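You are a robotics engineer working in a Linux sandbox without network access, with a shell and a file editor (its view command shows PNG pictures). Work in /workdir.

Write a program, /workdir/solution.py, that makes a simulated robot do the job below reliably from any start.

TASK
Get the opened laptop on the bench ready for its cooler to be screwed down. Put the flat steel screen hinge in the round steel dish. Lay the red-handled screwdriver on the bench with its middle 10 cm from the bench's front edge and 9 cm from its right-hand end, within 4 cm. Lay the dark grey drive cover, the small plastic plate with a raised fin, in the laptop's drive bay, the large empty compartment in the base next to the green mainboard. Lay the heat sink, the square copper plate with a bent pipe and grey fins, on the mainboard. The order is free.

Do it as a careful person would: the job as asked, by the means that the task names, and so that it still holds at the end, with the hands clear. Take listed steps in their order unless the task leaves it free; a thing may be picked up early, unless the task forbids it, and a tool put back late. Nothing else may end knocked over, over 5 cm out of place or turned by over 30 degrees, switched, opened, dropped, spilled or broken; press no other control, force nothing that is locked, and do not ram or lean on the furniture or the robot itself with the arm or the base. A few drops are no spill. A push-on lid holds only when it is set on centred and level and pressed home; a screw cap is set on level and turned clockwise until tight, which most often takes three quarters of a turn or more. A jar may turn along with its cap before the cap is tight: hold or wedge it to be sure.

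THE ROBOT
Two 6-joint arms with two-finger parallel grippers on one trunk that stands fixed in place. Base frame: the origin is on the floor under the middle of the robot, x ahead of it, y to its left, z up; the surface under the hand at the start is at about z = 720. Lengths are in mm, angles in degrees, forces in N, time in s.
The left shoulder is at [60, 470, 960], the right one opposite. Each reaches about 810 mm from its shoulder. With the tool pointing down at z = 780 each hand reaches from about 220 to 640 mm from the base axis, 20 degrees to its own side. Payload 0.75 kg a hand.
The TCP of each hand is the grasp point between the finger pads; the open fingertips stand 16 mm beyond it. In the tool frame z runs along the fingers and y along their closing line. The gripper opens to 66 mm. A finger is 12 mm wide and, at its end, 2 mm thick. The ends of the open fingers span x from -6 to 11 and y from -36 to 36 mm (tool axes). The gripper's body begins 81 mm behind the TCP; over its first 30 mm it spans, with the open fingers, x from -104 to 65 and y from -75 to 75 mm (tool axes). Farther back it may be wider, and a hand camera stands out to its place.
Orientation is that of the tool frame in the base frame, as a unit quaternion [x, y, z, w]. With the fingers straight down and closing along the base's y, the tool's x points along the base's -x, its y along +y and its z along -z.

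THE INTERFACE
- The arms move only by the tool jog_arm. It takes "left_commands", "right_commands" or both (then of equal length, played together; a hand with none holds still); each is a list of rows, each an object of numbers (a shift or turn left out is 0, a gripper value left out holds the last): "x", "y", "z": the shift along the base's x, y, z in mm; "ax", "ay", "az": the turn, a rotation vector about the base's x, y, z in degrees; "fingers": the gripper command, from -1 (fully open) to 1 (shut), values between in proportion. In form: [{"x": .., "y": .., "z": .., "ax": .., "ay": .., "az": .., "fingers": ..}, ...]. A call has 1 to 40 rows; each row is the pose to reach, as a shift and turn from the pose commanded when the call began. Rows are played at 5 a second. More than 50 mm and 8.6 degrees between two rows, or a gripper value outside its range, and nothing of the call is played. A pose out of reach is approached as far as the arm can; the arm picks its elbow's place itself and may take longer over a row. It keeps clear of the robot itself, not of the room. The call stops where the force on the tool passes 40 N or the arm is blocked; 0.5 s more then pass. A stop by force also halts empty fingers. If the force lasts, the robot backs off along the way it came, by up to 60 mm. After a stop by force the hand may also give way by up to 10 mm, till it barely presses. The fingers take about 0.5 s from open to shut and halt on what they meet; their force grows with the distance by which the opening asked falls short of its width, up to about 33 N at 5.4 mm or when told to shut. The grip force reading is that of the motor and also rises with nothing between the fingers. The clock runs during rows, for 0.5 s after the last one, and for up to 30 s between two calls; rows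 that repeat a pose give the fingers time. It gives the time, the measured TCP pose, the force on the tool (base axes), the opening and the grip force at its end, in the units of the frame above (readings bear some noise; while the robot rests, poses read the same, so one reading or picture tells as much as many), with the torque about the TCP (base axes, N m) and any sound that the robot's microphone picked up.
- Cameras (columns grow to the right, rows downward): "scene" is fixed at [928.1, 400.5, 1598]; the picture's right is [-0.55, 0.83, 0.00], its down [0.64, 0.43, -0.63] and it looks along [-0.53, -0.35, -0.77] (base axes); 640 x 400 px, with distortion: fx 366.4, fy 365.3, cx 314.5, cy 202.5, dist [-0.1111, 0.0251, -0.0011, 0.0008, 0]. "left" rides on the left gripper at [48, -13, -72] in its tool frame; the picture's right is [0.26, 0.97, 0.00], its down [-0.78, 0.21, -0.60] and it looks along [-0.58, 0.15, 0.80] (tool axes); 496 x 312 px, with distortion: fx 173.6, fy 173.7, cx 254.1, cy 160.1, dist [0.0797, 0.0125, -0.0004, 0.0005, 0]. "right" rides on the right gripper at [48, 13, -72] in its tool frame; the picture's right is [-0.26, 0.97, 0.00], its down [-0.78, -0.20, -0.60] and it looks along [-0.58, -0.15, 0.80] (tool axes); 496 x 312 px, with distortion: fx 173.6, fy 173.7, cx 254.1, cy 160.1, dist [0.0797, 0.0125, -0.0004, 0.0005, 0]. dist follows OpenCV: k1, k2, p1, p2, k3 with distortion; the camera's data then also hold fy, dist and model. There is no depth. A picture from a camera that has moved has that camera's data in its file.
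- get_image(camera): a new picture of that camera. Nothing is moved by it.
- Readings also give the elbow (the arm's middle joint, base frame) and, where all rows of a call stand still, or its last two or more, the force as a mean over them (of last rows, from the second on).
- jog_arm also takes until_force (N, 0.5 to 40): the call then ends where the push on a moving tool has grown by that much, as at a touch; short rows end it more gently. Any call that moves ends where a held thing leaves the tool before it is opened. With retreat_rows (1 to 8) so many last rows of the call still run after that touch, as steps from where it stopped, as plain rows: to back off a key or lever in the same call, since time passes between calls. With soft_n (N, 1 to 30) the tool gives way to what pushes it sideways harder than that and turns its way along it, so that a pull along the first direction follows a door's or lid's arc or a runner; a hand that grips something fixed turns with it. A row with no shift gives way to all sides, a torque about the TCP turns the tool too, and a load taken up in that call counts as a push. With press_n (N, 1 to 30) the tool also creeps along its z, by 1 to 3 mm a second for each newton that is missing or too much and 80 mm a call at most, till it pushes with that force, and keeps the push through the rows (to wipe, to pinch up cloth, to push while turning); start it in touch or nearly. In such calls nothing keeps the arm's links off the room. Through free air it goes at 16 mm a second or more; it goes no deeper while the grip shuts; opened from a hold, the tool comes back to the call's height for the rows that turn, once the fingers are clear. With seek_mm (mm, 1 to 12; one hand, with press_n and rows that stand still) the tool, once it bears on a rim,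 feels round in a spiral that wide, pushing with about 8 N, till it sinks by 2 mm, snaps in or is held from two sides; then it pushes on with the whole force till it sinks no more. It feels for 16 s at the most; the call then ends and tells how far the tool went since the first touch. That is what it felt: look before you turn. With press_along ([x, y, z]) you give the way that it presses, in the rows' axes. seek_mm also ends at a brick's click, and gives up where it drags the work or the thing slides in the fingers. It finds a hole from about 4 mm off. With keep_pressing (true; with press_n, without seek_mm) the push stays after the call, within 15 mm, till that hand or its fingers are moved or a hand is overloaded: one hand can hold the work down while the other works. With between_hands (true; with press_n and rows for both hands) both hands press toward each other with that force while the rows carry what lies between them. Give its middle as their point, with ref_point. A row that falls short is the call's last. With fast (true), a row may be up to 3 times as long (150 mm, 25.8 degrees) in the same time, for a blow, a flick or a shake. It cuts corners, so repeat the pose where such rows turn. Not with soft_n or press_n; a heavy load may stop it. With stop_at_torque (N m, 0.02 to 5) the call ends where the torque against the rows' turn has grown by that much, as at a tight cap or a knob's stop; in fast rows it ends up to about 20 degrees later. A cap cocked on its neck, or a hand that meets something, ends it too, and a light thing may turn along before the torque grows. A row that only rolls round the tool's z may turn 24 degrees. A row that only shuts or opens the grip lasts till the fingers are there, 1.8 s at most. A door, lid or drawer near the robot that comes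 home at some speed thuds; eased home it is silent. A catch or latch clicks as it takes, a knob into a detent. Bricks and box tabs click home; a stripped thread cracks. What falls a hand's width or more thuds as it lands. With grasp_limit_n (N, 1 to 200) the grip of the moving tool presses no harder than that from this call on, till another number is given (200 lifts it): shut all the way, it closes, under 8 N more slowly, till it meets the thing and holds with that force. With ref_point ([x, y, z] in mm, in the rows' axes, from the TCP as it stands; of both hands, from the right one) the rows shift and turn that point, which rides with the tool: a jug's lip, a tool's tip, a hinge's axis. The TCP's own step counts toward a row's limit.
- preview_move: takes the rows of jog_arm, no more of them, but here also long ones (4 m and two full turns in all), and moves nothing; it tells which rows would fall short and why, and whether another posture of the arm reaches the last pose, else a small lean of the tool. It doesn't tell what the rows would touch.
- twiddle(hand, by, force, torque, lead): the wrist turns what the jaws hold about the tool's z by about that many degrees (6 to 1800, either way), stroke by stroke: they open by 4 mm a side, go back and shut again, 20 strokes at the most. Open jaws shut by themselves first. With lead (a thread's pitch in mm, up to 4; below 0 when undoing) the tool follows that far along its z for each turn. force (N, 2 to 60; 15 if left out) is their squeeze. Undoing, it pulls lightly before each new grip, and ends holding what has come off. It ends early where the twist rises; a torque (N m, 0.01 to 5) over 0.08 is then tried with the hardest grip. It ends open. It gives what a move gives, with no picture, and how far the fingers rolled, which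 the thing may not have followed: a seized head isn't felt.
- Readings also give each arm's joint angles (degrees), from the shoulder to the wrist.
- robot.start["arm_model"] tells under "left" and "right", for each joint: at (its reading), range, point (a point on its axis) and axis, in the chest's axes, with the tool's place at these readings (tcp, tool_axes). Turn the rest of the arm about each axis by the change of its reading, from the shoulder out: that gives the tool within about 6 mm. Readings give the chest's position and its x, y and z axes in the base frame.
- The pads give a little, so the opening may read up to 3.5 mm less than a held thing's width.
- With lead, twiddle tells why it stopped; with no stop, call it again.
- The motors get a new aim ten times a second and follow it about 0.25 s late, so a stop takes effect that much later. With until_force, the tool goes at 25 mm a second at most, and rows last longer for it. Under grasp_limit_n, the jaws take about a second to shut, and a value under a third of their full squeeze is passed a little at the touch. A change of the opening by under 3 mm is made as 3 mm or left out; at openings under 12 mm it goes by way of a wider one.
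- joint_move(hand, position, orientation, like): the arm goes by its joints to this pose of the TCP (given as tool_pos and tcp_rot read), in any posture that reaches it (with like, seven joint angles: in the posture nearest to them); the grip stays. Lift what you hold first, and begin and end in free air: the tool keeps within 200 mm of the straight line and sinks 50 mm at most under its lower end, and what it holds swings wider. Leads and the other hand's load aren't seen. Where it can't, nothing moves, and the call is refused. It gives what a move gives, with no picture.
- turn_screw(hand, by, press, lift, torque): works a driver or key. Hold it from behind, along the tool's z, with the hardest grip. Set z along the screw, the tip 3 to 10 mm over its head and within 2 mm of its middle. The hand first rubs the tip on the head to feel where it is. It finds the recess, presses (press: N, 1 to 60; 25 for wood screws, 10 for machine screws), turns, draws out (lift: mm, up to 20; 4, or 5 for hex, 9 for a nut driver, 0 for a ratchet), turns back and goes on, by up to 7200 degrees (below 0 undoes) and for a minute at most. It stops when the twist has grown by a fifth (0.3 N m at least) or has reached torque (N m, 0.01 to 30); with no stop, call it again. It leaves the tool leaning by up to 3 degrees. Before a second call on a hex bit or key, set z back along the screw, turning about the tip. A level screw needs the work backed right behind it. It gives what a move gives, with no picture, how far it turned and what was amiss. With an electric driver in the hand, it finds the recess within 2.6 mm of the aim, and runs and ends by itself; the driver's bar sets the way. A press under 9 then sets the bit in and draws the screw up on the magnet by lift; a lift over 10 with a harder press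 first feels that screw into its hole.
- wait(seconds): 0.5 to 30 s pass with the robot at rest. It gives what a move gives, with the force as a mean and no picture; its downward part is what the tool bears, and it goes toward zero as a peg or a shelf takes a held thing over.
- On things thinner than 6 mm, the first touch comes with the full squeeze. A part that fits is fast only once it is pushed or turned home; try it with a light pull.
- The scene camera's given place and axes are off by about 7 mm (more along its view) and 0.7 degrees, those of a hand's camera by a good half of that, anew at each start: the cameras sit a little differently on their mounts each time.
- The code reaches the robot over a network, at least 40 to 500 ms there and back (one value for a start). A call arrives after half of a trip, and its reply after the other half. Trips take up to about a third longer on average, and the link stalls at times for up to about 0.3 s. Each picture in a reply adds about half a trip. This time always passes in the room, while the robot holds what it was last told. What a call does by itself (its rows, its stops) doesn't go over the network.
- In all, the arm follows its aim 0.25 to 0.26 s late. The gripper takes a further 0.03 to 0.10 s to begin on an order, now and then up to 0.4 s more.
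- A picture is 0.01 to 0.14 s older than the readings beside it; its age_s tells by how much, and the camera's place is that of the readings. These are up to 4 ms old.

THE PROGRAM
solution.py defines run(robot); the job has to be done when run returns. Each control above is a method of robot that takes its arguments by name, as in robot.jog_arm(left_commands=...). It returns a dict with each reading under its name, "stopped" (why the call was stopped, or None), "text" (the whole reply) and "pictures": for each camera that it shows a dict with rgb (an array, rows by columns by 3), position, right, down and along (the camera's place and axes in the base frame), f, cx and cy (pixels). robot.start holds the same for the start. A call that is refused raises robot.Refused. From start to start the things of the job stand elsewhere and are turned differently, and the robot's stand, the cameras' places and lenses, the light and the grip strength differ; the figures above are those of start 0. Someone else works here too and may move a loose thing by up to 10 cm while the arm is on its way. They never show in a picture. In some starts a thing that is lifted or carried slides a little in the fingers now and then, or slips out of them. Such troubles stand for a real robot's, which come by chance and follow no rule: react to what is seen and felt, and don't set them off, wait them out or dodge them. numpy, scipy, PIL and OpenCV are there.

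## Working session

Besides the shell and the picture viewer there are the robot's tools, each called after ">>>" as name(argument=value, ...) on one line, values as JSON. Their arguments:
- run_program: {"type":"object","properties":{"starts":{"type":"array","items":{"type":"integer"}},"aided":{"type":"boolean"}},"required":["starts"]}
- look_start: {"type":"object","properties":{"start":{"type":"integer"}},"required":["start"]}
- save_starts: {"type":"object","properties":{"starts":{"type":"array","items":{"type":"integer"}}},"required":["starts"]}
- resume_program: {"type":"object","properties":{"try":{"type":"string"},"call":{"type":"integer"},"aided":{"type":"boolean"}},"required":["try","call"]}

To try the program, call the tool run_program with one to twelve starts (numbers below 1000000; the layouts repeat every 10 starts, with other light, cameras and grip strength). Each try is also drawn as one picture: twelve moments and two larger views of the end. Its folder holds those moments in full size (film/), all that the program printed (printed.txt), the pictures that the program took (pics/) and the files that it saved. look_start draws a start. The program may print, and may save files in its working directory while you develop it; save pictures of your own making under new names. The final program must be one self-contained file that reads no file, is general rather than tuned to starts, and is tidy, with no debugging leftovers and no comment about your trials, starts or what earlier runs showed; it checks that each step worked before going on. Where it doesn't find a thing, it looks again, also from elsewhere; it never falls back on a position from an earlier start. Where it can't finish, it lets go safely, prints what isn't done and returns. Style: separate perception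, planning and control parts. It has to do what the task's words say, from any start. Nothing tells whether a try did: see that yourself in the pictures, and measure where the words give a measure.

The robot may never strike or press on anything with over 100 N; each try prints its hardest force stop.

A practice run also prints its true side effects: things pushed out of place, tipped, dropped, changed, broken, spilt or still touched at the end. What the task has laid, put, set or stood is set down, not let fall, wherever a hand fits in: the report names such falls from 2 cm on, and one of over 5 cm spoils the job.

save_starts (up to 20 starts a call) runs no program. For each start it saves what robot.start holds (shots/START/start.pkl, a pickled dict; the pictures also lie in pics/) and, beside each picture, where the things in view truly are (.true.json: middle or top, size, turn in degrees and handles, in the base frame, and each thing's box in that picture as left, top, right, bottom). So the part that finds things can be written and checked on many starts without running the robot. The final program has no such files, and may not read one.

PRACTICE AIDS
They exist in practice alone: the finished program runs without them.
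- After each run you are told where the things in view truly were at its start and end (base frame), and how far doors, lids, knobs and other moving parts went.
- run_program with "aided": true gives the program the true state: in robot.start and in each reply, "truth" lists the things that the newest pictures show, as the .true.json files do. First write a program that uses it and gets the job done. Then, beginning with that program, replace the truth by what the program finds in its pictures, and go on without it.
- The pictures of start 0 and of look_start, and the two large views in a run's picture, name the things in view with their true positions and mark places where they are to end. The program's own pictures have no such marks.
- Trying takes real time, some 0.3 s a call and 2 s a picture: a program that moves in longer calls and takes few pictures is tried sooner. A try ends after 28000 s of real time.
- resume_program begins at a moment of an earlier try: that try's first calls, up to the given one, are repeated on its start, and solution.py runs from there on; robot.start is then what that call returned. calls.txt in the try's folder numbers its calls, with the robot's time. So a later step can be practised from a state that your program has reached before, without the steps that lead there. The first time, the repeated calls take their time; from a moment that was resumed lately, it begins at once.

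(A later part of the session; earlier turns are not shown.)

```bash
cd /workdir; cat src/30_picture* src/31_board* src/32_outline*
```

```text
# ======================================================================================
# Perception: pictures
# ======================================================================================

def camera_frame(data):
    frame = pose(data["position"])
    axes = np.transpose([data["right"], data["down"], data["along"]])
    frame[:3, :3] = Rotation.from_matrix(axes).as_matrix()
    return frame


class Picture:
    """One picture with its camera's place, which the calibration may put right."""

    def __init__(self, data, hand=None, joints=None):
        self.rgb = np.asarray(data["rgb"], np.float32)
        self.focal = np.array([data["f"], data.get("fy", data["f"])])
        self.centre = np.array([data["cx"], data["cy"]])
        self.dist = np.array(data.get("dist", np.zeros(5)), float)
        self.frame = camera_frame(data)
        self.hand, self.joints = hand, joints
        self.clear = np.ones(self.rgb.shape[:2], np.float32)
        red, green, _ = np.moveaxis(self.rgb, -1, 0)
        self.tints = np.dstack([6 * (red - green) / (red + green + 30),
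                                -2.5 * np.log(self.rgb.mean(2) + 15)])

    def lens(self, local):
        """The pixels of points given in the camera's own axes."""
        depth = np.maximum(local[..., 2], 1.0)
        x, y = local[..., 0] / depth, local[..., 1] / depth
        k1, k2, p1, p2, k3 = self.dist
        r2 = np.minimum(x * x + y * y, 3.0)
        gain = 1 + r2 * (k1 + r2 * (k2 + r2 * k3))
        u = x * gain + 2 * p1 * x * y + p2 * (r2 + 2 * x * x)
        v = y * gain + p1 * (r2 + 2 * y * y) + 2 * p2 * x * y
        return np.stack([u, v], -1) * self.focal + self.centre

    def project(self, points):
        return self.lens((points - self.frame[:3, 3]) @ self.frame[:3, :3])

    def hide(self, body, margin=2):
        """Marks what a convex body in the base frame covers as not in view."""
        local = transform(inverse(self.frame), body)
        if local[:, 2].min() < 3:
            return
        corners = local[convex_order(local[:, :2] / local[:, 2:])]
        rim = np.linspace(corners, np.roll(corners, -1, 0), 30, axis=1).reshape(-1, 3)
        pixels = np.clip(self.lens(rim), -3000, 3000).round().astype(np.int32)
        cv2.fillPoly(self.clear, [pixels], 0)
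        cv2.polylines(self.clear, [pixels], True, 0, 2 * margin)

    def read(self, image, pixels):
        """The image's values at these pixels; zero beyond its border."""
        grid = pixels.reshape(-1, pixels.shape[-2], 2).astype(np.float32)
        values = cv2.remap(image, grid, None, cv2.INTER_LINEAR)
        return values.reshape(pixels.shape[:-1] + image.shape[2:])

    def sample(self, points, image=None):
        """The colours at these points in space, and whether they are in view."""
        pixels = self.project(points)
        seen = self.read(self.clear, pixels) > 0.99
        return self.read(self.rgb if image is None else image, pixels), seen

    def sharpness(self, points):
        """Pixels per mm on a level surface at these points."""
        depth = np.maximum((points - self.frame[:3, 3]) @ self.frame[:3, 2], 1.0)
        return self.focal[0] * np.sqrt(np.abs(self.frame[2, 3] - points[..., 2]) / depth ** 3)


def plane_grid(frame, half_x, half_y, step):
    """Points on the frame's xy plane: rows follow its x and columns its y."""
    xs, ys = (np.arange(-int(half / step), int(half / step) + 1) * step for half in (half_x, half_y))
    return transform(frame, at_height(np.stack(np.meshgrid(xs, ys, indexing="ij"), -1), 0.0))


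class Drawing:
    """A square top view that is drawn in mm about its middle."""

    def __init__(self, half, step, channels=()):
        self.step, self.middle = step, int(half / step)
        self.image = np.zeros((2 * self.middle + 1,) * 2 + channels, np.uint8)

    def polygon(self, outline, colour):
        pixels = (np.asarray(outline)[:, 1::-1] / self.step + self.middle) * 16
        cv2.fillPoly(self.image, [pixels.round().astype(np.int32)], colour, shift=4)

    def box(self, x, y, size_x, size_y, colour):
        self.polygon(rectangle(x, y, size_x, size_y), colour)

    def disc(self, x, y, radius, colour):
        self.polygon(circle(radius) + (x, y), colour)


def ramp(values, low, high):
    return np.clip((values - low) / (high - low), 0, 1).astype(np.float32)


def greenness(rgb):
    red, green, blue = np.moveaxis(rgb, -1, 0)
    return ramp((green - red) / (green + 15), 0.1, 0.3) * ramp(blue / (green + 1), 0.3, 0.45)


def peak(scores):
    """The row and column of the highest score, finer than a pixel, or None at the border."""
    row, column = np.unravel_index(np.argmax(scores), scores.shape)
    if not (0 < row < scores.shape[0] - 1 and 0 < column < scores.shape[1] - 1):
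        return None
    lines = scores[row - 1:row + 2, column], scores[row, column - 1:column + 2]
    return np.add((row, column), [(a - c) / (2 * (a - 2 * b + c) - 1e-9) for a, b, c in lines])


# ======================================================================================
# Perception: the mainboard as a reference, and the arms' calibration
# ======================================================================================

def draw_board(step):
    green, dark, copper, steel = (60, 150, 95), (50, 50, 55), (225, 175, 130), (220, 225, 230)
    drawing = Drawing(180, step, (3,))
    drawing.image[:] = 30
    drawing.polygon(BOARD_OUTLINE, green)
    drawing.box(*STEEL_STRIP, (150, 150, 140))
    drawing.polygon(SOCKET_OUTLINE, steel)
    drawing.box(*SOCKET_WINDOW, green)
    drawing.box(-113, -155.5, 16, 15, (200, 150, 110))
    for x, y, _, size_x, size_y in DARK_PATCHES:
        drawing.box(x, y, size_x, size_y, dark)
    for spots, outer, inner, rim, core in ((COPPER_RINGS, 4.5, 1.5, copper, dark),
                                           (SCREW_BOSSES, 4, 1.3, (170, 165, 145), dark),
                                           (SOCKET_HOLES, 4.8, 2.2, steel, green)):
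        for x, y, _ in spots:
            drawing.disc(x, y, outer, rim)
            drawing.disc(x, y, inner, core)
    return drawing


class BoardFinder:
    """Finds the mainboard by its green shape and then by its chips, rings and holes."""

    COARSE = 3.0

    def __init__(self):
        drawing = draw_board(0.25)
        self.image = cv2.GaussianBlur(drawing.image.astype(np.float32), (0, 0), 3)
        self.marks = np.vstack([DARK_PATCHES[:, :3], COPPER_RINGS, SCREW_BOSSES, SOCKET_HOLES,
                                [SOCKET_WINDOW[:2] + (0.6,)]]) + (0, 0, BOARD_Z)
        rounds = len(self.marks) - len(DARK_PATCHES) - 1
        sizes = np.r_[DARK_PATCHES[:, 3:].max(1), np.full(rounds, 9), max(SOCKET_WINDOW[2:])]
        self.patches = [self.colours(plane_grid(pose(mark), size / 2 + 3, size / 2 + 3, 1))
                        for mark, size in zip(self.marks, sizes)]

    def colours(self, points):
        """What the bare laptop looks like at these points of its own frame."""
        pixels = (points[..., 1::-1] + 180) * 4
        return cv2.remap(self.image, pixels.astype(np.float32), None, cv2.INTER_LINEAR)

    def outline_match(self, picture, guess, reach, turns):
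        """The laptop's pose at which the board's shape covers the most green, and that share."""
        board = guess @ pose((0, 0, BOARD_Z))
        grid = plane_grid(board, 180 + reach, 180 + reach, self.COARSE)
        colours, seen = picture.sample(grid)
        evidence = (2 * greenness(colours) - 1) * seen
        best = (-np.inf, guess)
        for turn in turns:
            local = plane_grid(pose(turn=(0, 0, -turn)), 180, 180, self.COARSE)
            green = greenness(self.colours(local))
            shape = green - 0.5 * (cv2.dilate(green, np.ones((9, 9))) - green)
            scores = cv2.matchTemplate(evidence.astype(np.float32), shape, cv2.TM_CCORR)
            spot = np.unravel_index(np.argmax(scores), scores.shape)
            shift = (np.array(spot) - (np.array(scores.shape) - 1) / 2) * self.COARSE
            if scores.max() / green.sum() > best[0]:
                best = (scores.max() / green.sum(), guess @ flat_pose(*shift, turn, 0))
        return best[1], best[0]

    def landmarks(self, picture, laptop, reach):
        """The indices and pixels of the landmarks that show near their expected places."""
        found, pixels = [], []
        for index, (mark, patch) in enumerate(zip(self.marks, self.patches)):
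            frame = laptop @ pose(mark)
            half = len(patch) // 2 + reach
            colours, seen = picture.sample(plane_grid(frame, half, half, 1))
            if picture.sharpness(frame[:3, 3]) < 0.4 or not seen[reach:-reach, reach:-reach].all():
                continue
            scores = cv2.matchTemplate(colours, patch, cv2.TM_CCOEFF_NORMED)
            spot = peak(scores)
            if spot is not None and scores.max() > 0.6:
                found.append(index)
                pixels.append(picture.project(transform(frame, [*(spot - reach), 0])))
        return np.array(found, int), np.reshape(pixels, (-1, 2))

    def measure(self, picture, laptop):
        """Points of the laptop's frame and their pixels, or None where too little shows."""
        for coarse in (False, True):
            guess = laptop
            if coarse:
                guess = self.outline_match(picture, laptop, 90, np.arange(-12, 13, 3))[0]
            for reach in (9, 6, 3):
                found, pixels = self.landmarks(picture, guess, reach)
                if len(found) < 6:
                    break
                guess, misses = self.fit(picture, guess, self.marks[found], pixels)
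            else:
                good = misses < 1.2
                if good.sum() >= 7 and good.mean() > 0.7:
                    return self.marks[found[good]], pixels[good]
        return None

    @staticmethod
    def fit(picture, laptop, points, pixels):
        """Where the laptop seems to lie, if the camera's place is taken as it is."""
        def moved(change):
            return picture.frame @ pose(change[:3], change[3:]) @ inverse(picture.frame) @ laptop

        def misses(change):
            return picture.project(transform(moved(change), points)) - pixels

        def residuals(change):
            return np.r_[misses(change).ravel(), change[:3] / 40, change[3:] / 10]

        change = np.zeros(6)
        for scale in (4.0, 0.7):
            change = least_squares(residuals, change, loss="cauchy", f_scale=scale, max_nfev=20).x
        return moved(change), norm(misses(change))


# ======================================================================================
# Perception: things by their outlines
# ======================================================================================

class Outline:
    """Points on a thing's outline as seen from the eye, in its own frame; thin parts weigh less."""

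    def __init__(self, thing, eye, spacing):
        view = self.view_axes(eye, thing.corners.mean(0))

        def flat(points):
            local = (points - eye) @ view
            return local[:, :2] / local[:, 2:]

        rows = []
        for parts, overlap in ((thing.parts, False), (thing.window, True)):
            hulls = [corners[convex_order(flat(corners))] for corners, _ in parts]
            for hull, (corners, tint) in zip(hulls, parts):
                points, normals = self.along_edges(hull, eye, spacing)
                shown = np.ones(len(points), bool)
                for other in hulls:
                    if other is not hull:
                        shown &= inside(flat(other), flat(points + 0.8 * normals)) == overlap
                depth = -np.einsum("pck,pk->pc", corners - points[:, None], normals).min(1) / 2
                rows.append(np.c_[points, normals, np.tile(tint, (len(points), 1)), depth][shown])
        self.points, self.normals, self.tints, self.depth = np.hsplit(np.vstack(rows), [3, 6, 9])
        self.weights = np.clip(self.depth[:, 0] / 6, 0.3, 1)
        self.distance = norm(eye)

    @staticmethod
    def view_axes(eye, middle):
        along = (middle - eye) / norm(middle - eye)
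        right = np.cross(np.eye(3)[np.argmin(np.abs(along))], along)
        right /= norm(right)
        return np.transpose([right, np.cross(along, right), along])

    @staticmethod
    def along_edges(hull, eye, spacing):
        """Evenly spread points on a closed line, and their outward normals across the view."""
        edges = np.roll(hull, -1, 0) - hull
        normals = np.cross(edges, hull - eye)
        lengths = norm(normals) / norm(hull - eye)
        marks = np.arange(spacing / 2, lengths.sum(), spacing)
        edge = np.searchsorted(np.cumsum(lengths), marks)
        share = 1 - (np.cumsum(lengths)[edge] - marks) / lengths[edge]
        return hull[edge] + share[:, None] * edges[edge], normals[edge] / norm(normals[edge])[:, None]

    def inner(self, gap):
        return self.points - np.minimum(gap, self.depth) * self.normals

    def contrast(self, picture, places, gap):
        """For each pose, the sum of the contrasts across the outline and the points in view."""
        gap = max(gap, 1.1 * self.distance / picture.focal[0])
        (inner, inner_seen), (outer, outer_seen) = (
            picture.sample(transform(places, side), picture.tints)
            for side in (self.inner(gap), self.points + gap * self.normals))
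        seen = (inner_seen & outer_seen) * self.weights
        return (tint_contrast(inner - outer, self.tints) * seen).sum(-1), seen.sum(-1)


def tint_contrast(steps, tints):
    """How well steps in redness and darkness bear out these tints: up to 1."""
    weighed = [np.where(tints[..., index] > 0, step * tints[..., index], -0.5)
               for index, step in enumerate((steps[..., 0], steps[..., 1], -steps[..., 1]))]
    return np.tanh(np.maximum(np.maximum(*weighed[:2]), weighed[2]))


def inside(polygon, points):
    """Which points lie in an anticlockwise convex polygon."""
    edges, offsets = np.roll(polygon, -1, 0) - polygon, points[:, None] - polygon
    return (edges[:, 0] * offsets[..., 1] > edges[:, 1] * offsets[..., 0]).all(1)


@dataclass
class Sighting:
    """A pose, the mean contrast along its outline there, and the share of that which is in view."""
    place: np.ndarray
    quality: float
    share: float

    @property
    def score(self):
        return self.quality * self.share + 0.3 * (1 - self.share)


def refine(thing, pictures, place, spread, spacing=2.5, pull=0.002):
    """The best pose near the given one; spread is the doubt along and about the thing's axes."""
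    def match(places, guess, gap):
        outlines = [Outline(thing, transform(inverse(guess), picture.frame[:3, 3]), spacing)
                    for picture in pictures]
        sums, counts = np.sum([outline.contrast(picture, places, gap)
                               for outline, picture in zip(outlines, pictures)], 0)
        total = sum(outline.weights.sum() for outline in outlines)
        return Sighting(guess, sums / np.maximum(counts, 1), counts / total)

    random = np.random.default_rng(0)
    spread = np.asarray(spread, float)
    mean, shape, guess = np.zeros(6), np.eye(6), place
    for gap in spread[:3].max() * 0.62 ** np.arange(8):
        draws = mean + random.normal(size=(140, 6)) @ shape.T * (spread > 0)
        scores = match(place @ pose(*np.hsplit(draws * spread, 2)), guess, gap).score
        best = draws[np.argsort(pull * (draws ** 2).sum(1) - scores)[:14]]
        shape = np.linalg.cholesky(0.8 * (best - mean).T @ (best - mean) / 14 + 0.15 * shape @ shape.T)
        mean = best.mean(0)
        guess = place @ pose(*np.split(mean * spread, 2))
    return match(guess, guess, 1.0)


def search(thing, picture, area, half_x, half_y, count=4):
    """The likeliest poses of a thing that lies flat in a rectangle on the area's xy plane."""
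    step, gap = thing.grain, 1.3 * thing.grain
    margin = int(1.3 * norm(thing.corners).max() / step)
    eye = transform(inverse(area), picture.frame[:3, 3])

    @cache
    def layer(height):
        grid = plane_grid(area @ pose((0, 0, height)), half_x + margin * step, half_y + margin * step, step)
        return grid, *picture.sample(grid, picture.tints)

    @cache
    def edges(height, tint, direction):
        grid, inner, inner_seen = layer(height)
        beside = grid + area[:3, :2] @ circle(2 * gap, 12)[direction]
        outer, outer_seen = picture.sample(beside, picture.tints)
        return np.where(inner_seen & outer_seen, tint_contrast(inner - outer, np.array(tint)), 0.15)

    rows, columns = np.array(layer(0)[0].shape[:2]) - 2 * margin
    yaws = np.zeros(1) if thing.is_round else np.arange(0, 360, 7.5)
    scores = np.zeros((len(yaws), rows, columns), np.float32)
    for score, yaw in zip(scores, yaws):
        turn = pose(turn=(0, 0, yaw))
        outline = Outline(thing, transform(inverse(turn), eye), 2.2 * step)
        points, normals = transform(turn, outline.inner(gap)), transform(turn, outline.normals)
        heights = 20 * np.round(points[:, 2:] / 20)
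        points += (heights - points[:, 2:]) * eye / eye[2]
        offsets = np.clip(np.round(points / step).astype(int) + margin, 0, 2 * margin)
        directions = np.round(np.arctan2(normals[:, 1], normals[:, 0]) * 6 / np.pi).astype(int) % 12
        for index, (row, column, _) in enumerate(offsets):
            contrast = edges(heights[index, 0], tuple(outline.tints[index]), directions[index])
            score += np.float32(outline.weights[index]) * contrast[row:row + rows, column:column + columns]
        score /= outline.weights.sum()
    places = []
    for _ in range(count):
        index, row, column = np.unravel_index(np.argmax(scores), scores.shape)
        places.append(area @ flat_pose((row - rows // 2) * step, (column - columns // 2) * step, yaws[index], 0))
        similar = np.abs(wrap(yaws - yaws[index])) < 40
        scores[similar, max(row - 10, 0):row + 11, max(column - 10, 0):column + 11] = -np.inf
    return places
```

```bash
cd /workdir; cat src/33_calib* src/34_bench* src/35_eyes*
```

```text
# ======================================================================================
# Perception: the arms' calibration
# ======================================================================================

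class Calibration:
    """The joints' offsets, the hand cameras' mounts and the laptop's pose that fit all views."""

    SPREAD = np.array([1.5, 0.8, 0.8, 3, 1.5, 3, 0.3, 0.3, 0.4, 0.4, 0.4, 0.4])
    LAPTOP_SPREAD = np.array([20, 20, 3.0])

    def __init__(self, chains, mounts, laptop):
        self.chains, self.given_mounts, self.mounts = chains, mounts, dict(mounts)
        self.errors = {hand: np.zeros(12) for hand in HANDS}
        self.laptop = laptop
        self.views = []

    def offsets(self, hand):
        return self.errors[hand][:6]

    def mount(self, hand, errors=None):
        errors = self.errors[hand] if errors is None else errors
        return pose(FINGERTIP + errors[6:9], errors[9:]) @ pose(-FINGERTIP) @ self.mounts[hand]

    def tool(self, hand, joints):
        return self.chains[hand].forward(joints + self.offsets(hand))

    def camera(self, hand, joints):
        return self.tool(hand, joints) @ self.mount(hand)

    def see_fingers(self, hand, pictures):
        """Shifts the camera's mount so that the open fingers lie where these pictures show them."""
        view = copy.copy(pictures[0])
        view.frame, view.clear = self.given_mounts[hand], np.ones_like(view.clear)
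        view.tints = np.percentile([picture.tints for picture in pictures], 25, axis=0).astype(np.float32)
        fingers = Thing("fingers", [(finger, DARKER) for finger in both_fingers(FINGER, FULL_OPENING)])
        outline = Outline(fingers, view.frame[:3, 3], 1.5)
        outline.weights = 1.0 * (outline.points[:, 2] > -20)
        shift = np.zeros(3)
        for step, count in ((1.5, 8), (0.5, 4), (0.2, 3)):
            shifts = shift + step * np.mgrid[(slice(-count, count + 1),) * 3].reshape(3, -1).T
            shift = shifts[np.argmax(outline.contrast(view, pose(shifts), step)[0])]
        self.mounts[hand] = shifted(view.frame, -shift)

    def add_view(self, picture, points, pixels):
        self.views.append((picture, points, pixels))
        self.refit()

    def refit(self):
        first = self.laptop

        def residuals(values):
            laptop = first @ flat_pose(*values[24:], 0)
            parts = [values / np.r_[self.SPREAD, self.SPREAD, self.LAPTOP_SPREAD]]
            for hand, errors in zip(HANDS, values[:24].reshape(2, 12)):
                views = [view for view in self.views if view[0].hand == hand]
                if not views:
                    continue
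                mount = self.mount(hand, errors)
                joints = np.array([picture.joints for picture, _, _ in views]) + errors[:6]
                into_camera = inverse(self.chains[hand].forward(joints) @ mount) @ laptop
                for (picture, points, pixels), frame in zip(views, into_camera):
                    parts.append((picture.lens(transform(frame, points)) - pixels).ravel())
            return np.concatenate(parts)

        start = np.r_[self.errors["left"], self.errors["right"], 0, 0, 0]
        values = least_squares(residuals, start, loss="soft_l1", f_scale=2, max_nfev=25).x
        self.errors = dict(zip(HANDS, values[:24].reshape(2, 12)))
        self.laptop = first @ flat_pose(*values[24:], 0)


# ======================================================================================
# Perception: the bench's edges
# ======================================================================================

def edge_evidence(picture, strip, half_depth, half_length):
    """How clear a step in colour runs along the strip's y at each x, and how much of it shows."""
    colours, seen = picture.sample(plane_grid(strip, half_depth + 4, half_length, 2))
    levels = np.log(colours + 15)
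    seen = (seen[4:] & seen[:-4]).astype(np.float32)
    steps = cv2.blur((levels[4:] - levels[:-4]) * seen[..., None], (15, 1))
    return (np.tanh(norm(steps) / 0.15) * seen).sum(1), seen.sum(1)


def find_edge(pictures, strip, half_depth, half_length, turns=(0,)):
    """A frame on the straight edge that all views show at one place of the bench's plane.

    Lines on the floor lie far below that plane, so each view shows them elsewhere.
    """
    best = (0.0, strip)
    for turn in turns:
        frame = strip @ pose(turn=(0, 0, turn))
        sums, counts = np.moveaxis(
            [edge_evidence(picture, frame, half_depth, half_length) for picture in pictures], 1, 0)
        scores = (sums.sum(0) - sums.max(0)) / (counts.sum(0) - counts.max(0) + 40)
        scores = np.convolve(scores, [0.25, 0.5, 0.25], "same")
        if scores.max() > best[0]:
            best = (scores.max(), frame @ pose((2 * (np.argmax(scores) - len(scores) // 2), 0, 0)))
    return best[1], best[0]


# ======================================================================================
# Perception: what the job asks of the cameras
# ======================================================================================

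class Eyes:
    """Takes pictures with their cameras' places put right, and finds things in them."""

    def __init__(self, link, chains):
        self.link, self.board = link, BoardFinder()
        self.given_mounts = {hand: inverse(link.tool(hand)) @ camera_frame(link.start["pictures"][hand])
                             for hand in HANDS}
        self.calibration = Calibration(chains, self.given_mounts, None)
        self.room = Room(None)
        self.scene_laptop = None

    def take(self, camera):
        return self.link.call("get_image", camera=camera)["pictures"][camera]

    def find_laptop(self, data):
        """Finds the laptop roughly in a picture of the scene camera; tells whether it did."""
        place, share = self.board.outline_match(
            Picture(data), flat_pose(450, 50, 0), 300, np.arange(-24, 25, 2))
        self.scene_laptop = self.room.laptop = self.calibration.laptop = place
        return share > 0.35

    def scene_picture(self, data=None):
        """A picture of the scene camera, whose place is put right by where it saw the laptop."""
        picture = Picture(data or self.take("scene"))
        picture.frame = self.calibration.laptop @ inverse(self.scene_laptop) @ picture.frame
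        picture.hide(LAPTOP_LID.on(self.room.laptop).corners, 0)
        return picture

    def hand_picture(self, hand):
        data = self.take(hand)
        tool = camera_frame(data) @ inverse(self.given_mounts[hand])
        joints = self.calibration.chains[hand].solve(tool, self.link.joints(hand))[0][0]
        return self.place_picture(Picture(data, hand, joints))

    def place_picture(self, picture):
        """Gives a hand's picture its calibrated place and masks the fingers."""
        picture.frame = self.calibration.camera(picture.hand, picture.joints)
        picture.clear[:] = 1
        self.hide_fingers(picture, self.calibration.tool(picture.hand, picture.joints),
                          self.link.opening(picture.hand))
        return picture

    @staticmethod
    def hide_fingers(picture, tool, opening):
        for part in both_fingers(FINGER, opening) + both_fingers(KNUCKLE, opening):
            picture.hide(transform(tool, part))

    def field_of_view(self, hand):
        """A picture in the tool's frame that tells what the hand's camera sees past open fingers."""
        picture = Picture(self.link.start["pictures"][hand])
        picture.frame = self.calibration.mount(hand)
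        self.hide_fingers(picture, np.eye(4), FULL_OPENING)
        return picture

    def calibrate(self, pictures):
        """Learns from the newest of a hand's views of the mainboard; tells whether it showed."""
        picture = pictures[-1]
        if len(pictures) in (2, 4, 7):
            self.calibration.see_fingers(picture.hand, pictures)
        landmarks = self.board.measure(self.place_picture(picture), self.calibration.laptop)
        if landmarks is not None:
            self.calibration.add_view(picture, *landmarks)
            self.room.laptop = self.calibration.laptop
        return landmarks is not None

    def follow_laptop(self, picture):
        """Brings the laptop's place up to date where the mainboard shows."""
        first = self.room.laptop
        landmarks = self.board.measure(picture, first)
        if landmarks is not None:
            def misses(change):
                points = transform(first @ flat_pose(*change, 0), landmarks[0])
                return (picture.project(points) - landmarks[1]).ravel()

            self.room.laptop = first @ flat_pose(*least_squares(misses, np.zeros(3)).x, 0)

    def find_bench(self, near, others):
        """Finds the bench's front right corner; tells whether both edges were clear.

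        All pictures give the front edge's direction, those near the corner its place.
        """
        laptop = self.calibration.laptop
        near, others = ([self.place_picture(picture) for picture in group] for group in (near, others))
        front = find_edge(near + others, laptop @ pose((-260, -200, 0)), 128, 400, np.arange(-6, 6.1, 0.5))[0]
        end, end_score = find_edge(near, front @ flat_pose(180, -300, 90, 0), 300, 170)
        corner, front_score = find_edge(near, end @ flat_pose(110, 180, -90, 0), 14, 110)
        if min(front_score, end_score) < 0.3:
            return False
        self.room.bench = corner @ pose((0, -110, 0))
        return True

    def candidates(self, thing, picture, centre, reach, lenience=1.0):
        """Sightings of a thing that lies flat within reach of a point, the best first."""
        height = self.room.ground(centre, thing)[1]
        spread = (thing.grain, thing.grain, 0, 0, 0, 0 if thing.is_round else 4)
        found = []
        for place in search(thing, picture, flat_pose(*centre[:2], 0, height), reach, reach):
            ray = place[:3, 3] - picture.frame[:3, 3]
            place = shifted(place, ray / ray[2] * (self.room.ground(place[:3, 3], thing)[1] - height))
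            found.append(refine(thing, [picture], place, spread))
        found = [sighting for sighting in found
                 if sighting.quality > lenience * thing.sure and sighting.share > 0.25]
        return sorted(found, key=lambda sighting: -sighting.score)

    def find(self, thing, picture, centre, reach=130):
        """Notes and returns the place of a thing near a point, or None."""
        found = self.candidates(thing, picture, centre, reach)
        if not found:
            return None
        self.room.places[thing] = found[0].place
        return found[0].place

    def has_moved(self, thing, picture):
        """Tells whether a picture shows that a thing is no longer at its noted place."""
        place = self.room.places[thing]
        if picture.sample(transform(place, thing.corners))[1].mean() < 0.4:
            return False
        seen = self.find(thing, picture, place[:3, 3])
        return seen is None or apart(seen, place) > 8

    def guesses(self, thing, picture):
        """Places in a picture of the scene camera where the thing may be, the best first."""
        bare = copy.copy(picture)
        bare.clear = picture.clear.copy()
        bare.hide(LAPTOP_BASE.on(self.room.laptop).corners, 0)
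        found = [sighting for y in (-350, 350) for sighting in
                 self.candidates(thing, bare, transform(self.room.laptop, (30, y, 0)), 200, 0.8)]
        return [sighting.place for sighting in sorted(found, key=lambda sighting: -sighting.score)]
```

```bash
cd /workdir; cat src/50_plan* src/51_tasks*
```

```text
# ======================================================================================
# Planning: poses and ways of one arm
# ======================================================================================

class Trouble(Exception):
    """A step that did not work out; the job looks again and tries anew."""


@dataclass
class Plan:
    """A way to move a thing: the tool's pose in the thing's frame, and the thing's goal."""
    thing: Thing
    hand: str
    grip: Grip
    hold: np.ndarray
    goal: np.ndarray
    cost: float


class Planner:
    """Chooses poses and ways that one arm reaches with ease and that keep clear of the room."""

    EASY_LOW = np.array([-150, -95, 40, -70, 20, -163])
    EASY_HIGH = np.array([150, 60, 150, 70, 116, 163])
    SIGHT_LINE = np.array([-0.22, 0, 1]) / np.hypot(0.22, 1)
    BARRED = 1000.0

    def __init__(self, hand, chain, room, field_of_view):
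        self.hand, self.chain, self.room, self.field_of_view = hand, chain, room, field_of_view

    def clearance(self, tools, opening, without=(), load=None):
        """How far the hand and the points of its load stay from the room, for each pose."""
        middles = HAND_BALLS[:, :3] + HAND_BALLS[:, 4:] * np.multiply.outer(opening, (0, 0.5, 0))[..., None, :]
        clearance = (self.room.distance(transform(tools, middles), without) - HAND_BALLS[:, 3]).min(-1)
        if load is None:
            return clearance
        return np.minimum(clearance, self.room.distance(transform(tools, load), without).min(-1))

    def postures(self, tools, opening, wanted, without=()):
        """Joint angles for these poses, and a cost for strain and for less room than wanted."""
        joints, misses = self.chain.posture(tools)
        strain = np.maximum(self.EASY_LOW - joints, joints - self.EASY_HIGH).max(1).clip(0)
        clearance = self.clearance(tools, opening, without)
        barred = (misses > 1) | (strain > 8) | (clearance < 0)
        return joints, 2 * strain + 25 * (1 - clearance / wanted).clip(0) ** 2 + self.BARRED * barred

    def hidden(self, tools, points):
        """The share of these points that the hand's camera would not see."""
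        return 1 - self.field_of_view.sample(transform(inverse(tools), points))[1].mean(-1)

    def view(self, start, points, distance, yaw=None, lean=-10):
        """A posture from which the camera sees these points from about this far."""
        yaws, leans, rolls = (grid.ravel() for grid in np.meshgrid(
            np.arange(-165, 181, 15), (-20, -10, 0, 10, 20, 35), (-25, -12, 0, 12, 25)))
        tools = np.array([tool_down((0, 0, 0), *angles) for angles in zip(yaws, leans, rolls)])
        middle = (points.min(0) + points.max(0)) / 2
        eye = self.field_of_view.frame[:3, 3]
        tools[:, :3, 3] = middle - tools[:, :3, :3] @ (eye + distance * self.SIGHT_LINE)
        joints, costs = self.postures(tools, FULL_OPENING, 50)
        sight = np.linspace(middle, transform(tools, [eye])[:, 0], 12, axis=1)
        screened = np.min([block.distance(sight).min(1) for block in self.room.tall_blocks()], 0) < 5
        costs += 40 * self.hidden(tools, points) + 40 * screened + 0.3 * np.hypot(leans - lean, rolls)
        costs += 0.05 * np.abs(joints - start).max(1) if yaw is None else 0.3 * np.abs(wrap(yaws - yaw))
        if costs.min() >= self.BARRED:
            raise Trouble(f"the {self.hand} hand has no place to look from")
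        return joints[np.argmin(costs)]

    def at_place(self, thing, place, holds, openings):
        """Postures and their costs for a hand with its fingers round a thing that lies here."""
        under = self.room.ground(place[:3, 3], thing)[0]
        return self.postures(place @ holds, openings, 25, (thing, under))

    def grasp(self, thing, place, goals, start):
        """The easiest plan to move a thing to one of the goals, which come with their costs."""
        choices = [(grip, flip, lean, roll) for grip in thing.grips for flip in (0, 180)
                   for lean in (-16, -8, 0, 8, 16, 24) for roll in (-grip.roll, 0, grip.roll)]
        holds = np.array([tool_down(grip.point, grip.yaw + flip, lean, roll) @ pose(-FINGERTIP)
                          for grip, flip, lean, roll in choices])
        wide, loose = np.transpose([(grip.wide, grip.loose) for grip, _, _, _ in choices])
        taking, costs = self.at_place(thing, place, holds, wide)
        costs += [grip.cost + 0.15 * abs(lean) + 3 * abs(roll) / grip.roll for grip, _, lean, roll in choices]
        costs += 8 * self.hidden(raised(place @ holds, HOVER), transform(place, thing.corners))
        costs += 0.01 * np.abs(taking - start).max(1)
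        usable = np.argsort(costs)[:48]
        plans = []
        for goal, goal_cost in goals:
            laying, total = self.at_place(thing, goal, holds[usable], loose[usable])
            total += costs[usable] + goal_cost + 0.02 * np.abs(laying - taking[usable]).max(1)
            index = usable[np.argmin(total)]
            plans.append(Plan(thing, self.hand, choices[index][0], holds[index], goal, total.min()))
        return min(plans, key=lambda plan: plan.cost)

    def new_goal(self, plan, goals, start):
        """The easiest of the goals for a thing that is already in the hand."""
        def cost(choice):
            joints, costs = self.at_place(plan.thing, choice[0], plan.hold[None], plan.grip.loose)
            return choice[1] + costs[0] + 0.02 * np.abs(joints - start).max()

        best = min(goals, key=cost, default=None)
        if best is None or cost(best) >= self.BARRED:
            raise Trouble(f"there is no room for the {plan.thing.name}")
        return best[0]

    def route(self, start, end, opening, without=(), load=None):
        """The joint path to a posture: straight if that is clear, else higher or drawn back."""
        ends = self.chain.forward([start, end])
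        wanted = min(20, self.clearance(ends, opening, without, load).min() - 2)
        best = (0, None)
        for stations in self.detours(start, end, ends):
            path = np.vstack([self.chain.line(*leg, 35) for leg in zip(stations, stations[1:])])
            fine = np.linspace(np.vstack([start, path[:-1]]), path, 4)[1:].reshape(-1, 6)
            if np.maximum(self.chain.limits[:, 0] + 2 - fine, fine + 2 - self.chain.limits[:, 1]).max() > 0:
                continue
            clearance = self.clearance(self.chain.forward(fine), opening, without, load).min()
            if clearance >= wanted:
                return path
            best = max(best, (clearance, path), key=lambda pair: pair[0])
        if best[1] is None:
            raise Trouble(f"the {self.hand} hand has no clear way")
        return best[1]

    def detours(self, start, end, ends):
        """Lists of postures from the start to the end, the shortest first."""
        yield [start, end]
        front = self.room.laptop[0, 3]
        heights = ends[:, 2, 3]
        for rise, limit in ((0, np.inf), (25, np.inf), (0, front), (25, front - 50), (90, np.inf),
                            (90, front - 50), (220, front)):
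            middles = ends.copy()
            middles[:, 2, 3] = np.maximum(heights, min(heights.max(), heights.min() + 120) + rise)
            middles[:, 0, 3] = np.minimum(ends[:, 0, 3], limit)
            joints, misses = self.chain.solve(middles, np.array([start, end]))
            if misses.max() < 1:
                moved = norm(middles[:, :3, 3] - ends[:, :3, 3]) > 3
                yield [start, *joints[moved], end]


# ======================================================================================
# Planning: where the things are to go
# ======================================================================================

class Task:
    """One thing to move: its goals with their costs, and the test of its final place."""

    thing, wording = None, ""
    minds_dish = is_dragged = False

    def __init__(self, room):
        self.room = room


class HingeIntoDish(Task):
    thing, wording, minds_dish = HINGE, "the hinge is not in the dish", True

    def goals(self):
        return [(self.room.places[DISH] @ flat_pose(0, 0, yaw, DISH_FLOOR), 0) for yaw in range(0, 360, 30)]

    def is_done(self, place):
        return apart(place, self.room.places[DISH]) < 45


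class CoverIntoBay(Task):
    thing, wording = COVER, "the drive cover is not in the drive bay"

    def goals(self):
        # Off the middle, so that the finger outside the fin has room.
        return [(self.room.laptop @ flat_pose(*BAY.frame[:2, 3], yaw, BAY_Z) @ pose((4, 6, 0)), 0)
                for yaw in (90, -90)]

    def is_done(self, place):
        plate = transform(place, COVER.parts[0][0])
        return BAY.on(self.room.laptop).beside(plate).max() < 2


class SinkOntoBoard(Task):
    thing, wording = SINK, "the heat sink is not on the mainboard"

    def goals(self):
        # The plate goes over the socket and the fins onto the bare strip of board beside it.
        plate = SINK.parts[0][0].mean(0) * (1, 1, 0)
        return [(self.room.laptop @ flat_pose(-18, -112, yaw, BOARD_Z) @ pose(-plate), abs(yaw - 48))
                for yaw in (43, 48, 53)]

    def is_done(self, place):
        plate, fins = (transform(inverse(self.room.laptop) @ place, corners.mean(0))
                       for corners, _ in SINK.parts[:2])
        board = BOARD_OUTLINE.astype(np.float32)
        return min(cv2.pointPolygonTest(board, tuple(point[:2]), True) for point in (plate, fins)) > 5


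class ScrewdriverToCorner(Task):
    thing, wording, minds_dish = SCREWDRIVER, "the screwdriver is not at its place", True
    FROM_CORNER = (100, 90, 0)

    @classmethod
    def spot(cls, room):
        return room.bench @ pose(cls.FROM_CORNER)

    def goals(self):
        shifts = [(0, 0)] + [shift for radius in (8, 14, 18, 22, 25, 28) for shift in circle(radius, 16)]
        places = self.spot(self.room) @ np.array(
            [flat_pose(*shift, yaw, 0) for shift in shifts for yaw in range(0, 360, 15)])
        axis = transform(places, at_height([(x, 0) for x in range(-72, 73, 12)], 40))
        radii = np.where(np.arange(-72, 73, 12) < 0, 2, 9)
        clearance = (self.room.distance(axis, (SCREWDRIVER,)) - radii).min(1)
        inside_edges = transform(inverse(self.room.bench), axis)[..., :2].min((1, 2))
        costs = (apart(places, self.spot(self.room)) / 7) ** 2
        costs += 2 * (12 - clearance).clip(0) + (15 - inside_edges).clip(0)
        costs[(clearance < 3) | (inside_edges < 0)] = np.inf
        chosen = [turn + 24 * shift for turn in range(24) for shift in np.argsort(costs[turn::24])[:3]]
        return [(places[index], costs[index]) for index in chosen if np.isfinite(costs[index])]

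    def is_done(self, place):
        return apart(place, self.spot(self.room)) < 33 and place[2, 3] < BENCH_Z + 5


class DishAtHome(Task):
    """The dish ends within 5 cm of where it first stood, and off the screwdriver's place."""

    thing, wording, is_dragged = DISH, "the dish is not where it should be", True
    ROOM_NEEDED, FARTHEST = 80.0, 43.0

    def __init__(self, room, home):
        super().__init__(room)
        self.home, self.spot = home, ScrewdriverToCorner.spot(room)
        away = home[:3, 3] - self.spot[:3, 3]
        length = np.clip(self.ROOM_NEEDED - norm(away), 0, self.FARTHEST)
        self.goal = shifted(home, length * away / max(norm(away), 1e-6))

    def goals(self):
        return [(self.goal, 0)]

    def is_done(self, place):
        enough = min(apart(self.goal, self.spot), self.ROOM_NEEDED) - 4
        return apart(place, self.home) < self.FARTHEST + 3.5 and apart(place, self.spot) > enough
```

```bash
cd /workdir; cat src/60_arm* src/70_job*
```

```text
# ======================================================================================
# Control
# ======================================================================================

class Link:
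    """The robot's calls, with its newest readings."""

    def __init__(self, robot):
        self.robot, self.start, self.readings = robot, robot.start, robot.start

    def call(self, name, **arguments):
        try:
            reply = getattr(self.robot, name)(**arguments)
        except self.robot.Refused as refusal:
            raise Trouble(f"{name} was refused: {refusal}") from refusal
        if "left_tool_pos" in reply:
            self.readings = reply
        return reply

    def tool(self, hand):
        frame = pose(self.readings[hand + "_tool_pos"])
        frame[:3, :3] = Rotation.from_quat(self.readings[hand + "_tcp_rot"]).as_matrix()
        return frame

    def joints(self, hand):
        return np.array(self.readings[hand + "_joint angles"])[Chain.MOVING]

    def opening(self, hand):
        return self.readings[hand + "_gripper_width"]


class Arm:
    """Moves one hand to true poses; each joint's command leads by its sag and its friction's play."""

    PLAY = np.array([0.15, 0.45, 0.45, 0.15, 0.24, 0.2])
    PLAY_PER_LEVER = np.array([0, 0.0011, 0, 0, 0, 0])
    SAG_PER_LEVER = 0.0024
    STILL = np.array([0.04, 0.05, 0.06, 0.12, 0.12, 0.3])
    LEAST_REVERSAL = np.array([0, 0.5, 1.5, 0, 0, 0])
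    LONG_TRAVEL = 0.8

    def __init__(self, link, hand, calibration):
        self.link, self.hand, self.calibration = link, hand, calibration
        self.chain = calibration.chains[hand]
        self.lead = np.zeros(6)
        self.command = self.readings - self.sag_and_play(self.readings)[0]

    @property
    def readings(self):
        return self.link.joints(self.hand)

    @property
    def joints(self):
        return self.readings + self.calibration.offsets(self.hand)

    @property
    def tool(self):
        return self.chain.forward(self.joints)

    @property
    def opening(self):
        return self.link.opening(self.hand)

    @property
    def push(self):
        return self.link.readings[self.hand + "_contact_force"][2]

    def miss(self, target):
        """Where the fingertips are, from where they would be at this pose."""
        return transform(self.tool, FINGERTIP) - transform(target, FINGERTIP)

    def sag_and_play(self, joints):
        tools, points, axes = self.chain.links(joints)
        hand = tools[0, :3, 3] - 100 * tools[0, :3, 2]
        levers = (np.cross(hand - points[0], (0, 0, -1)) * axes[0]).sum(1)
        return self.SAG_PER_LEVER * levers, self.PLAY + self.PLAY_PER_LEVER * np.abs(levers)

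    def send(self, commands, opening):
        """Plays commanded postures as rows of one call."""
        commands = [self.command, *commands]
        tools = self.chain.forward(commands)
        sizes = np.maximum(norm(np.diff(tools[:, :3, 3], axis=0)) / 48,
                           norm(turn_of(tools[1:] @ inverse(tools[:-1]))) / 8.3)
        targets = self.chain.forward(np.vstack(
            [np.linspace(a, b, int(size) + 2)[1:] for a, b, size in zip(commands, commands[1:], sizes)]))
        changes = np.hstack([targets[:, :3, 3] - tools[0, :3, 3], turn_of(targets @ inverse(tools[0]))])
        rows = [dict(zip(("x", "y", "z", "ax", "ay", "az"), change)) for change in changes.tolist()]
        if opening is not None:
            for row in rows:
                row["fingers"] = float(np.clip(1 - 2 * opening / FULL_OPENING, -1, 1))
        reply = self.link.call("jog_arm", **{self.hand + "_commands": rows})
        if reply["stopped"]:
            self.command, self.lead = self.readings, np.zeros(6)
            raise Trouble(f"the {self.hand} hand {reply['stopped']}")
        self.command = commands[-1]

    def follow(self, path, opening=None):
        """Goes through a path of true postures."""
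        offsets = self.calibration.offsets(self.hand)
        for part in np.array_split(path - offsets, (len(path) - 1) // 24 + 1):
            last, lead, travel, commands = self.readings, self.lead, np.zeros(6), []
            bias = self.command - (last + lead - self.sag_and_play(last)[0])
            for joints in part:
                sag, play = self.sag_and_play(joints)
                steps = np.where(np.abs(joints - last) > self.STILL, joints - last, 0)
                last, travel = last + steps, np.where(steps * travel < 0, 0, travel) + steps
                anew = (steps != 0) & ((steps * lead <= 0) | (np.abs(travel) > self.LONG_TRAVEL))
                lead = np.where(anew, play * np.sign(steps), lead)
                commands.append(last + lead - sag + bias)
            self.send(commands, opening)
            # A joint that has come some way has taken up its play; the others show it by their miss.
            lag = last - self.readings
            self.lead = lead + np.where(np.abs(travel) > self.LONG_TRAVEL, 0, lag)

    def move(self, target, step=15.0, opening=None):
        """Goes along a straight line to a pose that is near.

        Shoulder and elbow jump when they turn back, so the wrist does such small steps for them.
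        """
        start = self.joints
        end = self.chain.solve(target, start)[0][0]
        free = ((end - start) * self.lead >= 0) | (np.abs(end - start) >= self.LEAST_REVERSAL)
        path = self.chain.line(start, end, step)
        if not free.all():
            ends, misses = self.chain.solve(target, start, free, lever=30)
            path = np.linspace(start, ends[0] if misses[0] < 1.2 else end, len(path) + 1)[1:]
        self.follow(path, opening)

    def lower(self, target, careful, opening=None):
        """Goes down to a pose, the last stretch in short steps, till it is there or bears."""
        self.move(raised(target, careful), opening=opening)
        bearing = np.clip(self.push, 4, 9) + 5
        for _ in range(16):
            height = self.miss(target)[2]
            if height < 2.3 or self.push > bearing:
                break
            self.move(raised(target, max(height - 5, min(height - 1.5, 3))))

    def set_fingers(self, opening):
        """Opens or shuts the fingers while the joints go slack, so that the hand stops pushing."""
        self.send([self.command - self.lead] * 5, opening)
        self.lead = np.zeros(6)
        return self.opening


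# ======================================================================================
# The job
# ======================================================================================

class Job:
    """Looks, moves one thing, and looks again, until each thing is seen at its place."""

    ATTEMPTS, ROUNDS = 5, 4
    # Views of the mainboard: the point in the laptop's frame, the distance, the yaw and the lean.
    BOARD_VIEWS = (((-30, -60), 250, 0, 0), ((-20, -50), 200, -50, 0), ((-30, -80), 180, 50, 20),
                   ((-10, -20), 220, 20, -10), ((-50, -90), 160, -20, 10), ((0, -40), 190, -85, 10),
                   ((-40, -70), 200, 85, 10), ((-10, -60), 170, 0, 35), ((-30, -60), 230, -35, 20))
    CORNER_VIEWS = (((-150, -450), 260, -50), ((-130, -470), 230, 50), ((-170, -400), 280, 0),
                    ((-40, -520), 330, 20), ((-170, -380), 260, -90), ((0, -420), 250, 90))
    SWEEP = ((-60, -100), (-20, 90), (-70, -290), (110, -290), (-70, -430), (110, -430),
             (-70, 290), (110, 290), (-70, 440), (110, 440), (-220, -100), (-220, 100))

    def __init__(self, robot):
        self.link = Link(robot)
        start = robot.start
        chains = {hand: Chain(start["arm_model"][hand], start["chest position"]) for hand in HANDS}
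        self.eyes = Eyes(self.link, chains)
        self.room = self.eyes.room
        self.arms = {hand: Arm(self.link, hand, self.eyes.calibration) for hand in HANDS}
        self.planners = {hand: Planner(hand, chains[hand], self.room, self.eyes.field_of_view(hand))
                         for hand in HANDS}
        self.parked, self.dish_task, self.moves = set(), None, 0

    # ---- getting about

    def park(self, *hands):
        for hand in hands:
            if hand not in self.parked:
                chain = self.arms[hand].chain
                rest = tool_down(chain.points[0] * (0, 0.9, 0) + (350, 0, 1000))
                self.drive(hand, chain.posture(rest)[0][0])
                self.parked.add(hand)

    def drive(self, hand, joints, load=None, without=()):
        arm = self.arms[hand]
        if load is None:
            arm.follow(self.planners[hand].route(arm.joints, joints, FULL_OPENING), FULL_OPENING)
        else:
            arm.follow(self.planners[hand].route(arm.joints, joints, arm.opening, without, load))

    def go(self, hand, joints, **options):
        """Takes a hand to a posture, with the other one out of its way."""
        self.park(HANDS[hand == HANDS[0]])
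        self.parked.discard(hand)
        self.drive(hand, joints, **options)

    def go_to(self, hand, tool, **options):
        self.go(hand, self.arms[hand].chain.posture(tool)[0][0], **options)

    def look(self, hand, points, distance, **options):
        points = np.atleast_2d(points)
        self.go(hand, self.planners[hand].view(self.arms[hand].joints, points, distance, **options))
        return self.eyes.hand_picture(hand)

    def hand_for(self, point):
        """The hand on that side; over the laptop, the one that is already at work."""
        at_work = [hand for hand in HANDS if hand not in self.parked]
        side = transform(inverse(self.room.laptop), point)[1]
        if len(at_work) == 1 and abs(side) < 170:
            return at_work[0]
        return "left" if side > 0 else "right"

    # ---- getting to know the room

    def survey(self):
        if not self.eyes.find_laptop(self.link.start["pictures"]["scene"]):
            raise Trouble("the laptop is not found")
        self.park(*HANDS)
        overview = self.eyes.take("scene")
        views = {hand: self.calibrate(hand) for hand in HANDS}
        pictures = []
        for point, distance, yaw in self.CORNER_VIEWS:
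            pictures.append(self.look("right", transform(self.room.laptop, (*point, 0)), distance, yaw=yaw))
            if len(pictures) >= 3 and self.eyes.find_bench(pictures, views["right"]):
                break
        scene = self.eyes.scene_picture(overview)
        for thing in (DISH, SINK, COVER, SCREWDRIVER):
            for place in self.eyes.guesses(thing, scene)[:1]:
                self.room.places[thing] = place
        first, seen = self.room.places.get(DISH), self.locate(DISH)
        moved = first is not None and 25 < apart(first, seen) < 130
        self.dish_task = DishAtHome(self.room, first if moved else seen)

    def calibrate(self, hand):
        """Shows a hand's camera the mainboard from many sides, at last from over its own side."""
        self.park(hand)
        pictures, good = [self.eyes.hand_picture(hand)], 0
        for point, distance, yaw, lean in self.BOARD_VIEWS:
            middle = transform(self.room.laptop, (*point, BOARD_Z))
            pictures.append(self.look(hand, middle, distance, yaw=yaw, lean=lean))
            good += self.eyes.calibrate(pictures)
            self.planners[hand].field_of_view = self.eyes.field_of_view(hand)
            if good == 6:
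                break
        if good < 3:
            raise Trouble(f"the {hand} hand's camera does not make out the mainboard")
        aside = transform(self.room.laptop, (-70, 200 if hand == "left" else -310, 0))
        pictures.append(self.look(hand, aside, 290, yaw=0, lean=0))
        self.eyes.calibrate(pictures)
        return pictures

    def look_for(self, thing, place, distance):
        hand = self.hand_for(place[:3, 3])
        picture = self.look(hand, transform(place, thing.corners), distance)
        if self.room.ground(place[:3, 3])[0] == "base":
            self.eyes.follow_laptop(picture)
        return self.eyes.find(thing, picture, place[:3, 3])

    def leads(self, thing):
        """Places at which to look for a thing and how far to look from, the likeliest first."""
        last = self.room.places.pop(thing, self.room.laptop @ pose((*self.SWEEP[0], BOARD_Z)))
        yield last, thing.viewing
        yield last, 1.4 * thing.viewing
        self.park(*HANDS)
        for place in self.eyes.guesses(thing, self.eyes.scene_picture())[:2]:
            yield place, thing.viewing
        sweep = [self.room.laptop @ pose((*point, 0)) for point in self.SWEEP]
        for place in sorted(sweep, key=lambda place: apart(place, last)):
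            yield place, 1.25 * thing.viewing

    def locate(self, thing):
        for lead, distance in self.leads(thing):
            place = self.look_for(thing, lead, distance)
            if place is not None:
                return place
        raise Trouble(f"the {thing.name} is not found")

    # ---- moving a thing

    def plan(self, task, place):
        goals = task.goals()
        plans = [planner.grasp(task.thing, place, goals, self.arms[hand].joints)
                 for hand, planner in self.planners.items()] if goals else []
        plans = [plan for plan in plans if plan.cost < Planner.BARRED]
        if not plans:
            raise Trouble(f"no hand can move the {task.thing.name}")
        return min(plans, key=lambda plan: plan.cost + 5 * (plan.hand in self.parked))

    def approach(self, task, place):
        """Brings a hand over the thing, and follows it if it has been moved meanwhile."""
        for _ in range(3):
            plan = self.plan(task, place)
            self.go_to(plan.hand, raised(place @ plan.hold, HOVER))
            seen = self.eyes.find(task.thing, self.eyes.hand_picture(plan.hand), place[:3, 3])
            if seen is not None and apart(seen, place) < 10 and abs(yaw_of(inverse(place) @ seen)) < 10:
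                return plan, seen
            place = self.locate(task.thing)
        raise Trouble(f"the {task.thing.name} does not stay where it was seen")

    def take(self, plan, place):
        arm, tool = self.arms[plan.hand], place @ plan.hold
        arm.lower(tool, 14, plan.grip.wide)
        self.note("take", miss=arm.miss(tool))
        if arm.miss(tool)[2] > 8:
            raise Trouble(f"the fingers do not get round the {plan.thing.name}")
        opening = arm.set_fingers(0)
        if opening < 1.5 or abs(opening - plan.grip.width) > 6.5:
            raise Trouble(f"the fingers missed the {plan.thing.name}")
        plan.hold = inverse(place) @ arm.tool

    def carry(self, plan, goal):
        """Takes the held thing to over its goal."""
        arm, thing = self.arms[plan.hand], plan.thing
        load = transform(inverse(plan.hold), thing.block.corners)
        self.go_to(plan.hand, raised(goal @ plan.hold, HOVER), load=load, without=(thing,))
        if arm.opening < 1:
            raise Trouble(f"the {thing.name} has slipped")

    def lay(self, plan, goal):
        arm = self.arms[plan.hand]
        arm.lower(goal @ plan.hold, 22)
        self.note("laid", miss=arm.miss(goal @ plan.hold))

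    def deliver(self, task, plan):
        """Lifts the held thing and lays it at its goal, which is looked at once more from above."""
        arm = self.arms[plan.hand]
        arm.move(raised(arm.tool, HOVER))
        self.note("lifted", picture=self.eyes.hand_picture(plan.hand), expected=arm.tool @ inverse(plan.hold))
        for _ in range(2):
            self.carry(plan, plan.goal)
            picture = self.eyes.hand_picture(plan.hand)
            self.note("over goal", picture=picture, expected=arm.tool @ inverse(plan.hold))
            if not (task.minds_dish and self.eyes.has_moved(DISH, picture)):
                break
            plan.goal = self.planners[plan.hand].new_goal(plan, task.goals(), arm.joints)
        self.lay(plan, plan.goal)

    def drag(self, plan):
        arm, tool = self.arms[plan.hand], plan.goal @ plan.hold
        for _ in range(3):
            arm.move(tool, 8)
            if norm(arm.miss(tool)[:2]) < 2:
                break
        self.note("dragged", miss=arm.miss(tool))

    def let_go(self, plan):
        arm = self.arms[plan.hand]
        self.room.places[plan.thing] = self.room.laid(plan.thing, arm.tool @ inverse(plan.hold))
        arm.set_fingers(max(plan.grip.loose, arm.opening + 8))
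        arm.move(raised(arm.tool, HOVER))

    def move_thing(self, task, place):
        plan, place = self.approach(task, place)
        arm = self.arms[plan.hand]
        self.moves += 1
        try:
            self.take(plan, place)
            if task.is_dragged:
                self.drag(plan)
            else:
                self.deliver(task, plan)
        except Trouble:
            if arm.opening > 1 and (arm.tool @ inverse(plan.hold))[2, 3] > place[2, 3] + 18:
                self.carry(plan, place)
                self.lay(plan, place)
            raise
        finally:
            self.let_go(plan)

    def do(self, task):
        """Works at a task till its thing is seen at its place; tells whether it is."""
        for attempt in range(self.ATTEMPTS + 1):
            try:
                if task.minds_dish:
                    self.do(self.dish_task)
                place = self.locate(task.thing)
                if task.is_done(place):
                    return True
                if attempt < self.ATTEMPTS:
                    self.move_thing(task, place)
            except Trouble as trouble:
                print(f"{task.thing.name}: {trouble}")
        return False

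    def note(self, *arguments, **options):
        pass

    def run(self):
        self.survey()
        tasks = [kind(self.room) for kind in (HingeIntoDish, ScrewdriverToCorner, SinkOntoBoard, CoverIntoBay)]
        for _ in range(self.ROUNDS):
            moves = self.moves
            undone = [task.wording for task in tasks if not self.do(task)]
            if self.moves == moves:
                break
        self.park(*HANDS)
        print("Not done: " + "; ".join(undone) if undone else "All four things are at their places.")


def run(robot):
    Job(robot).run()
```

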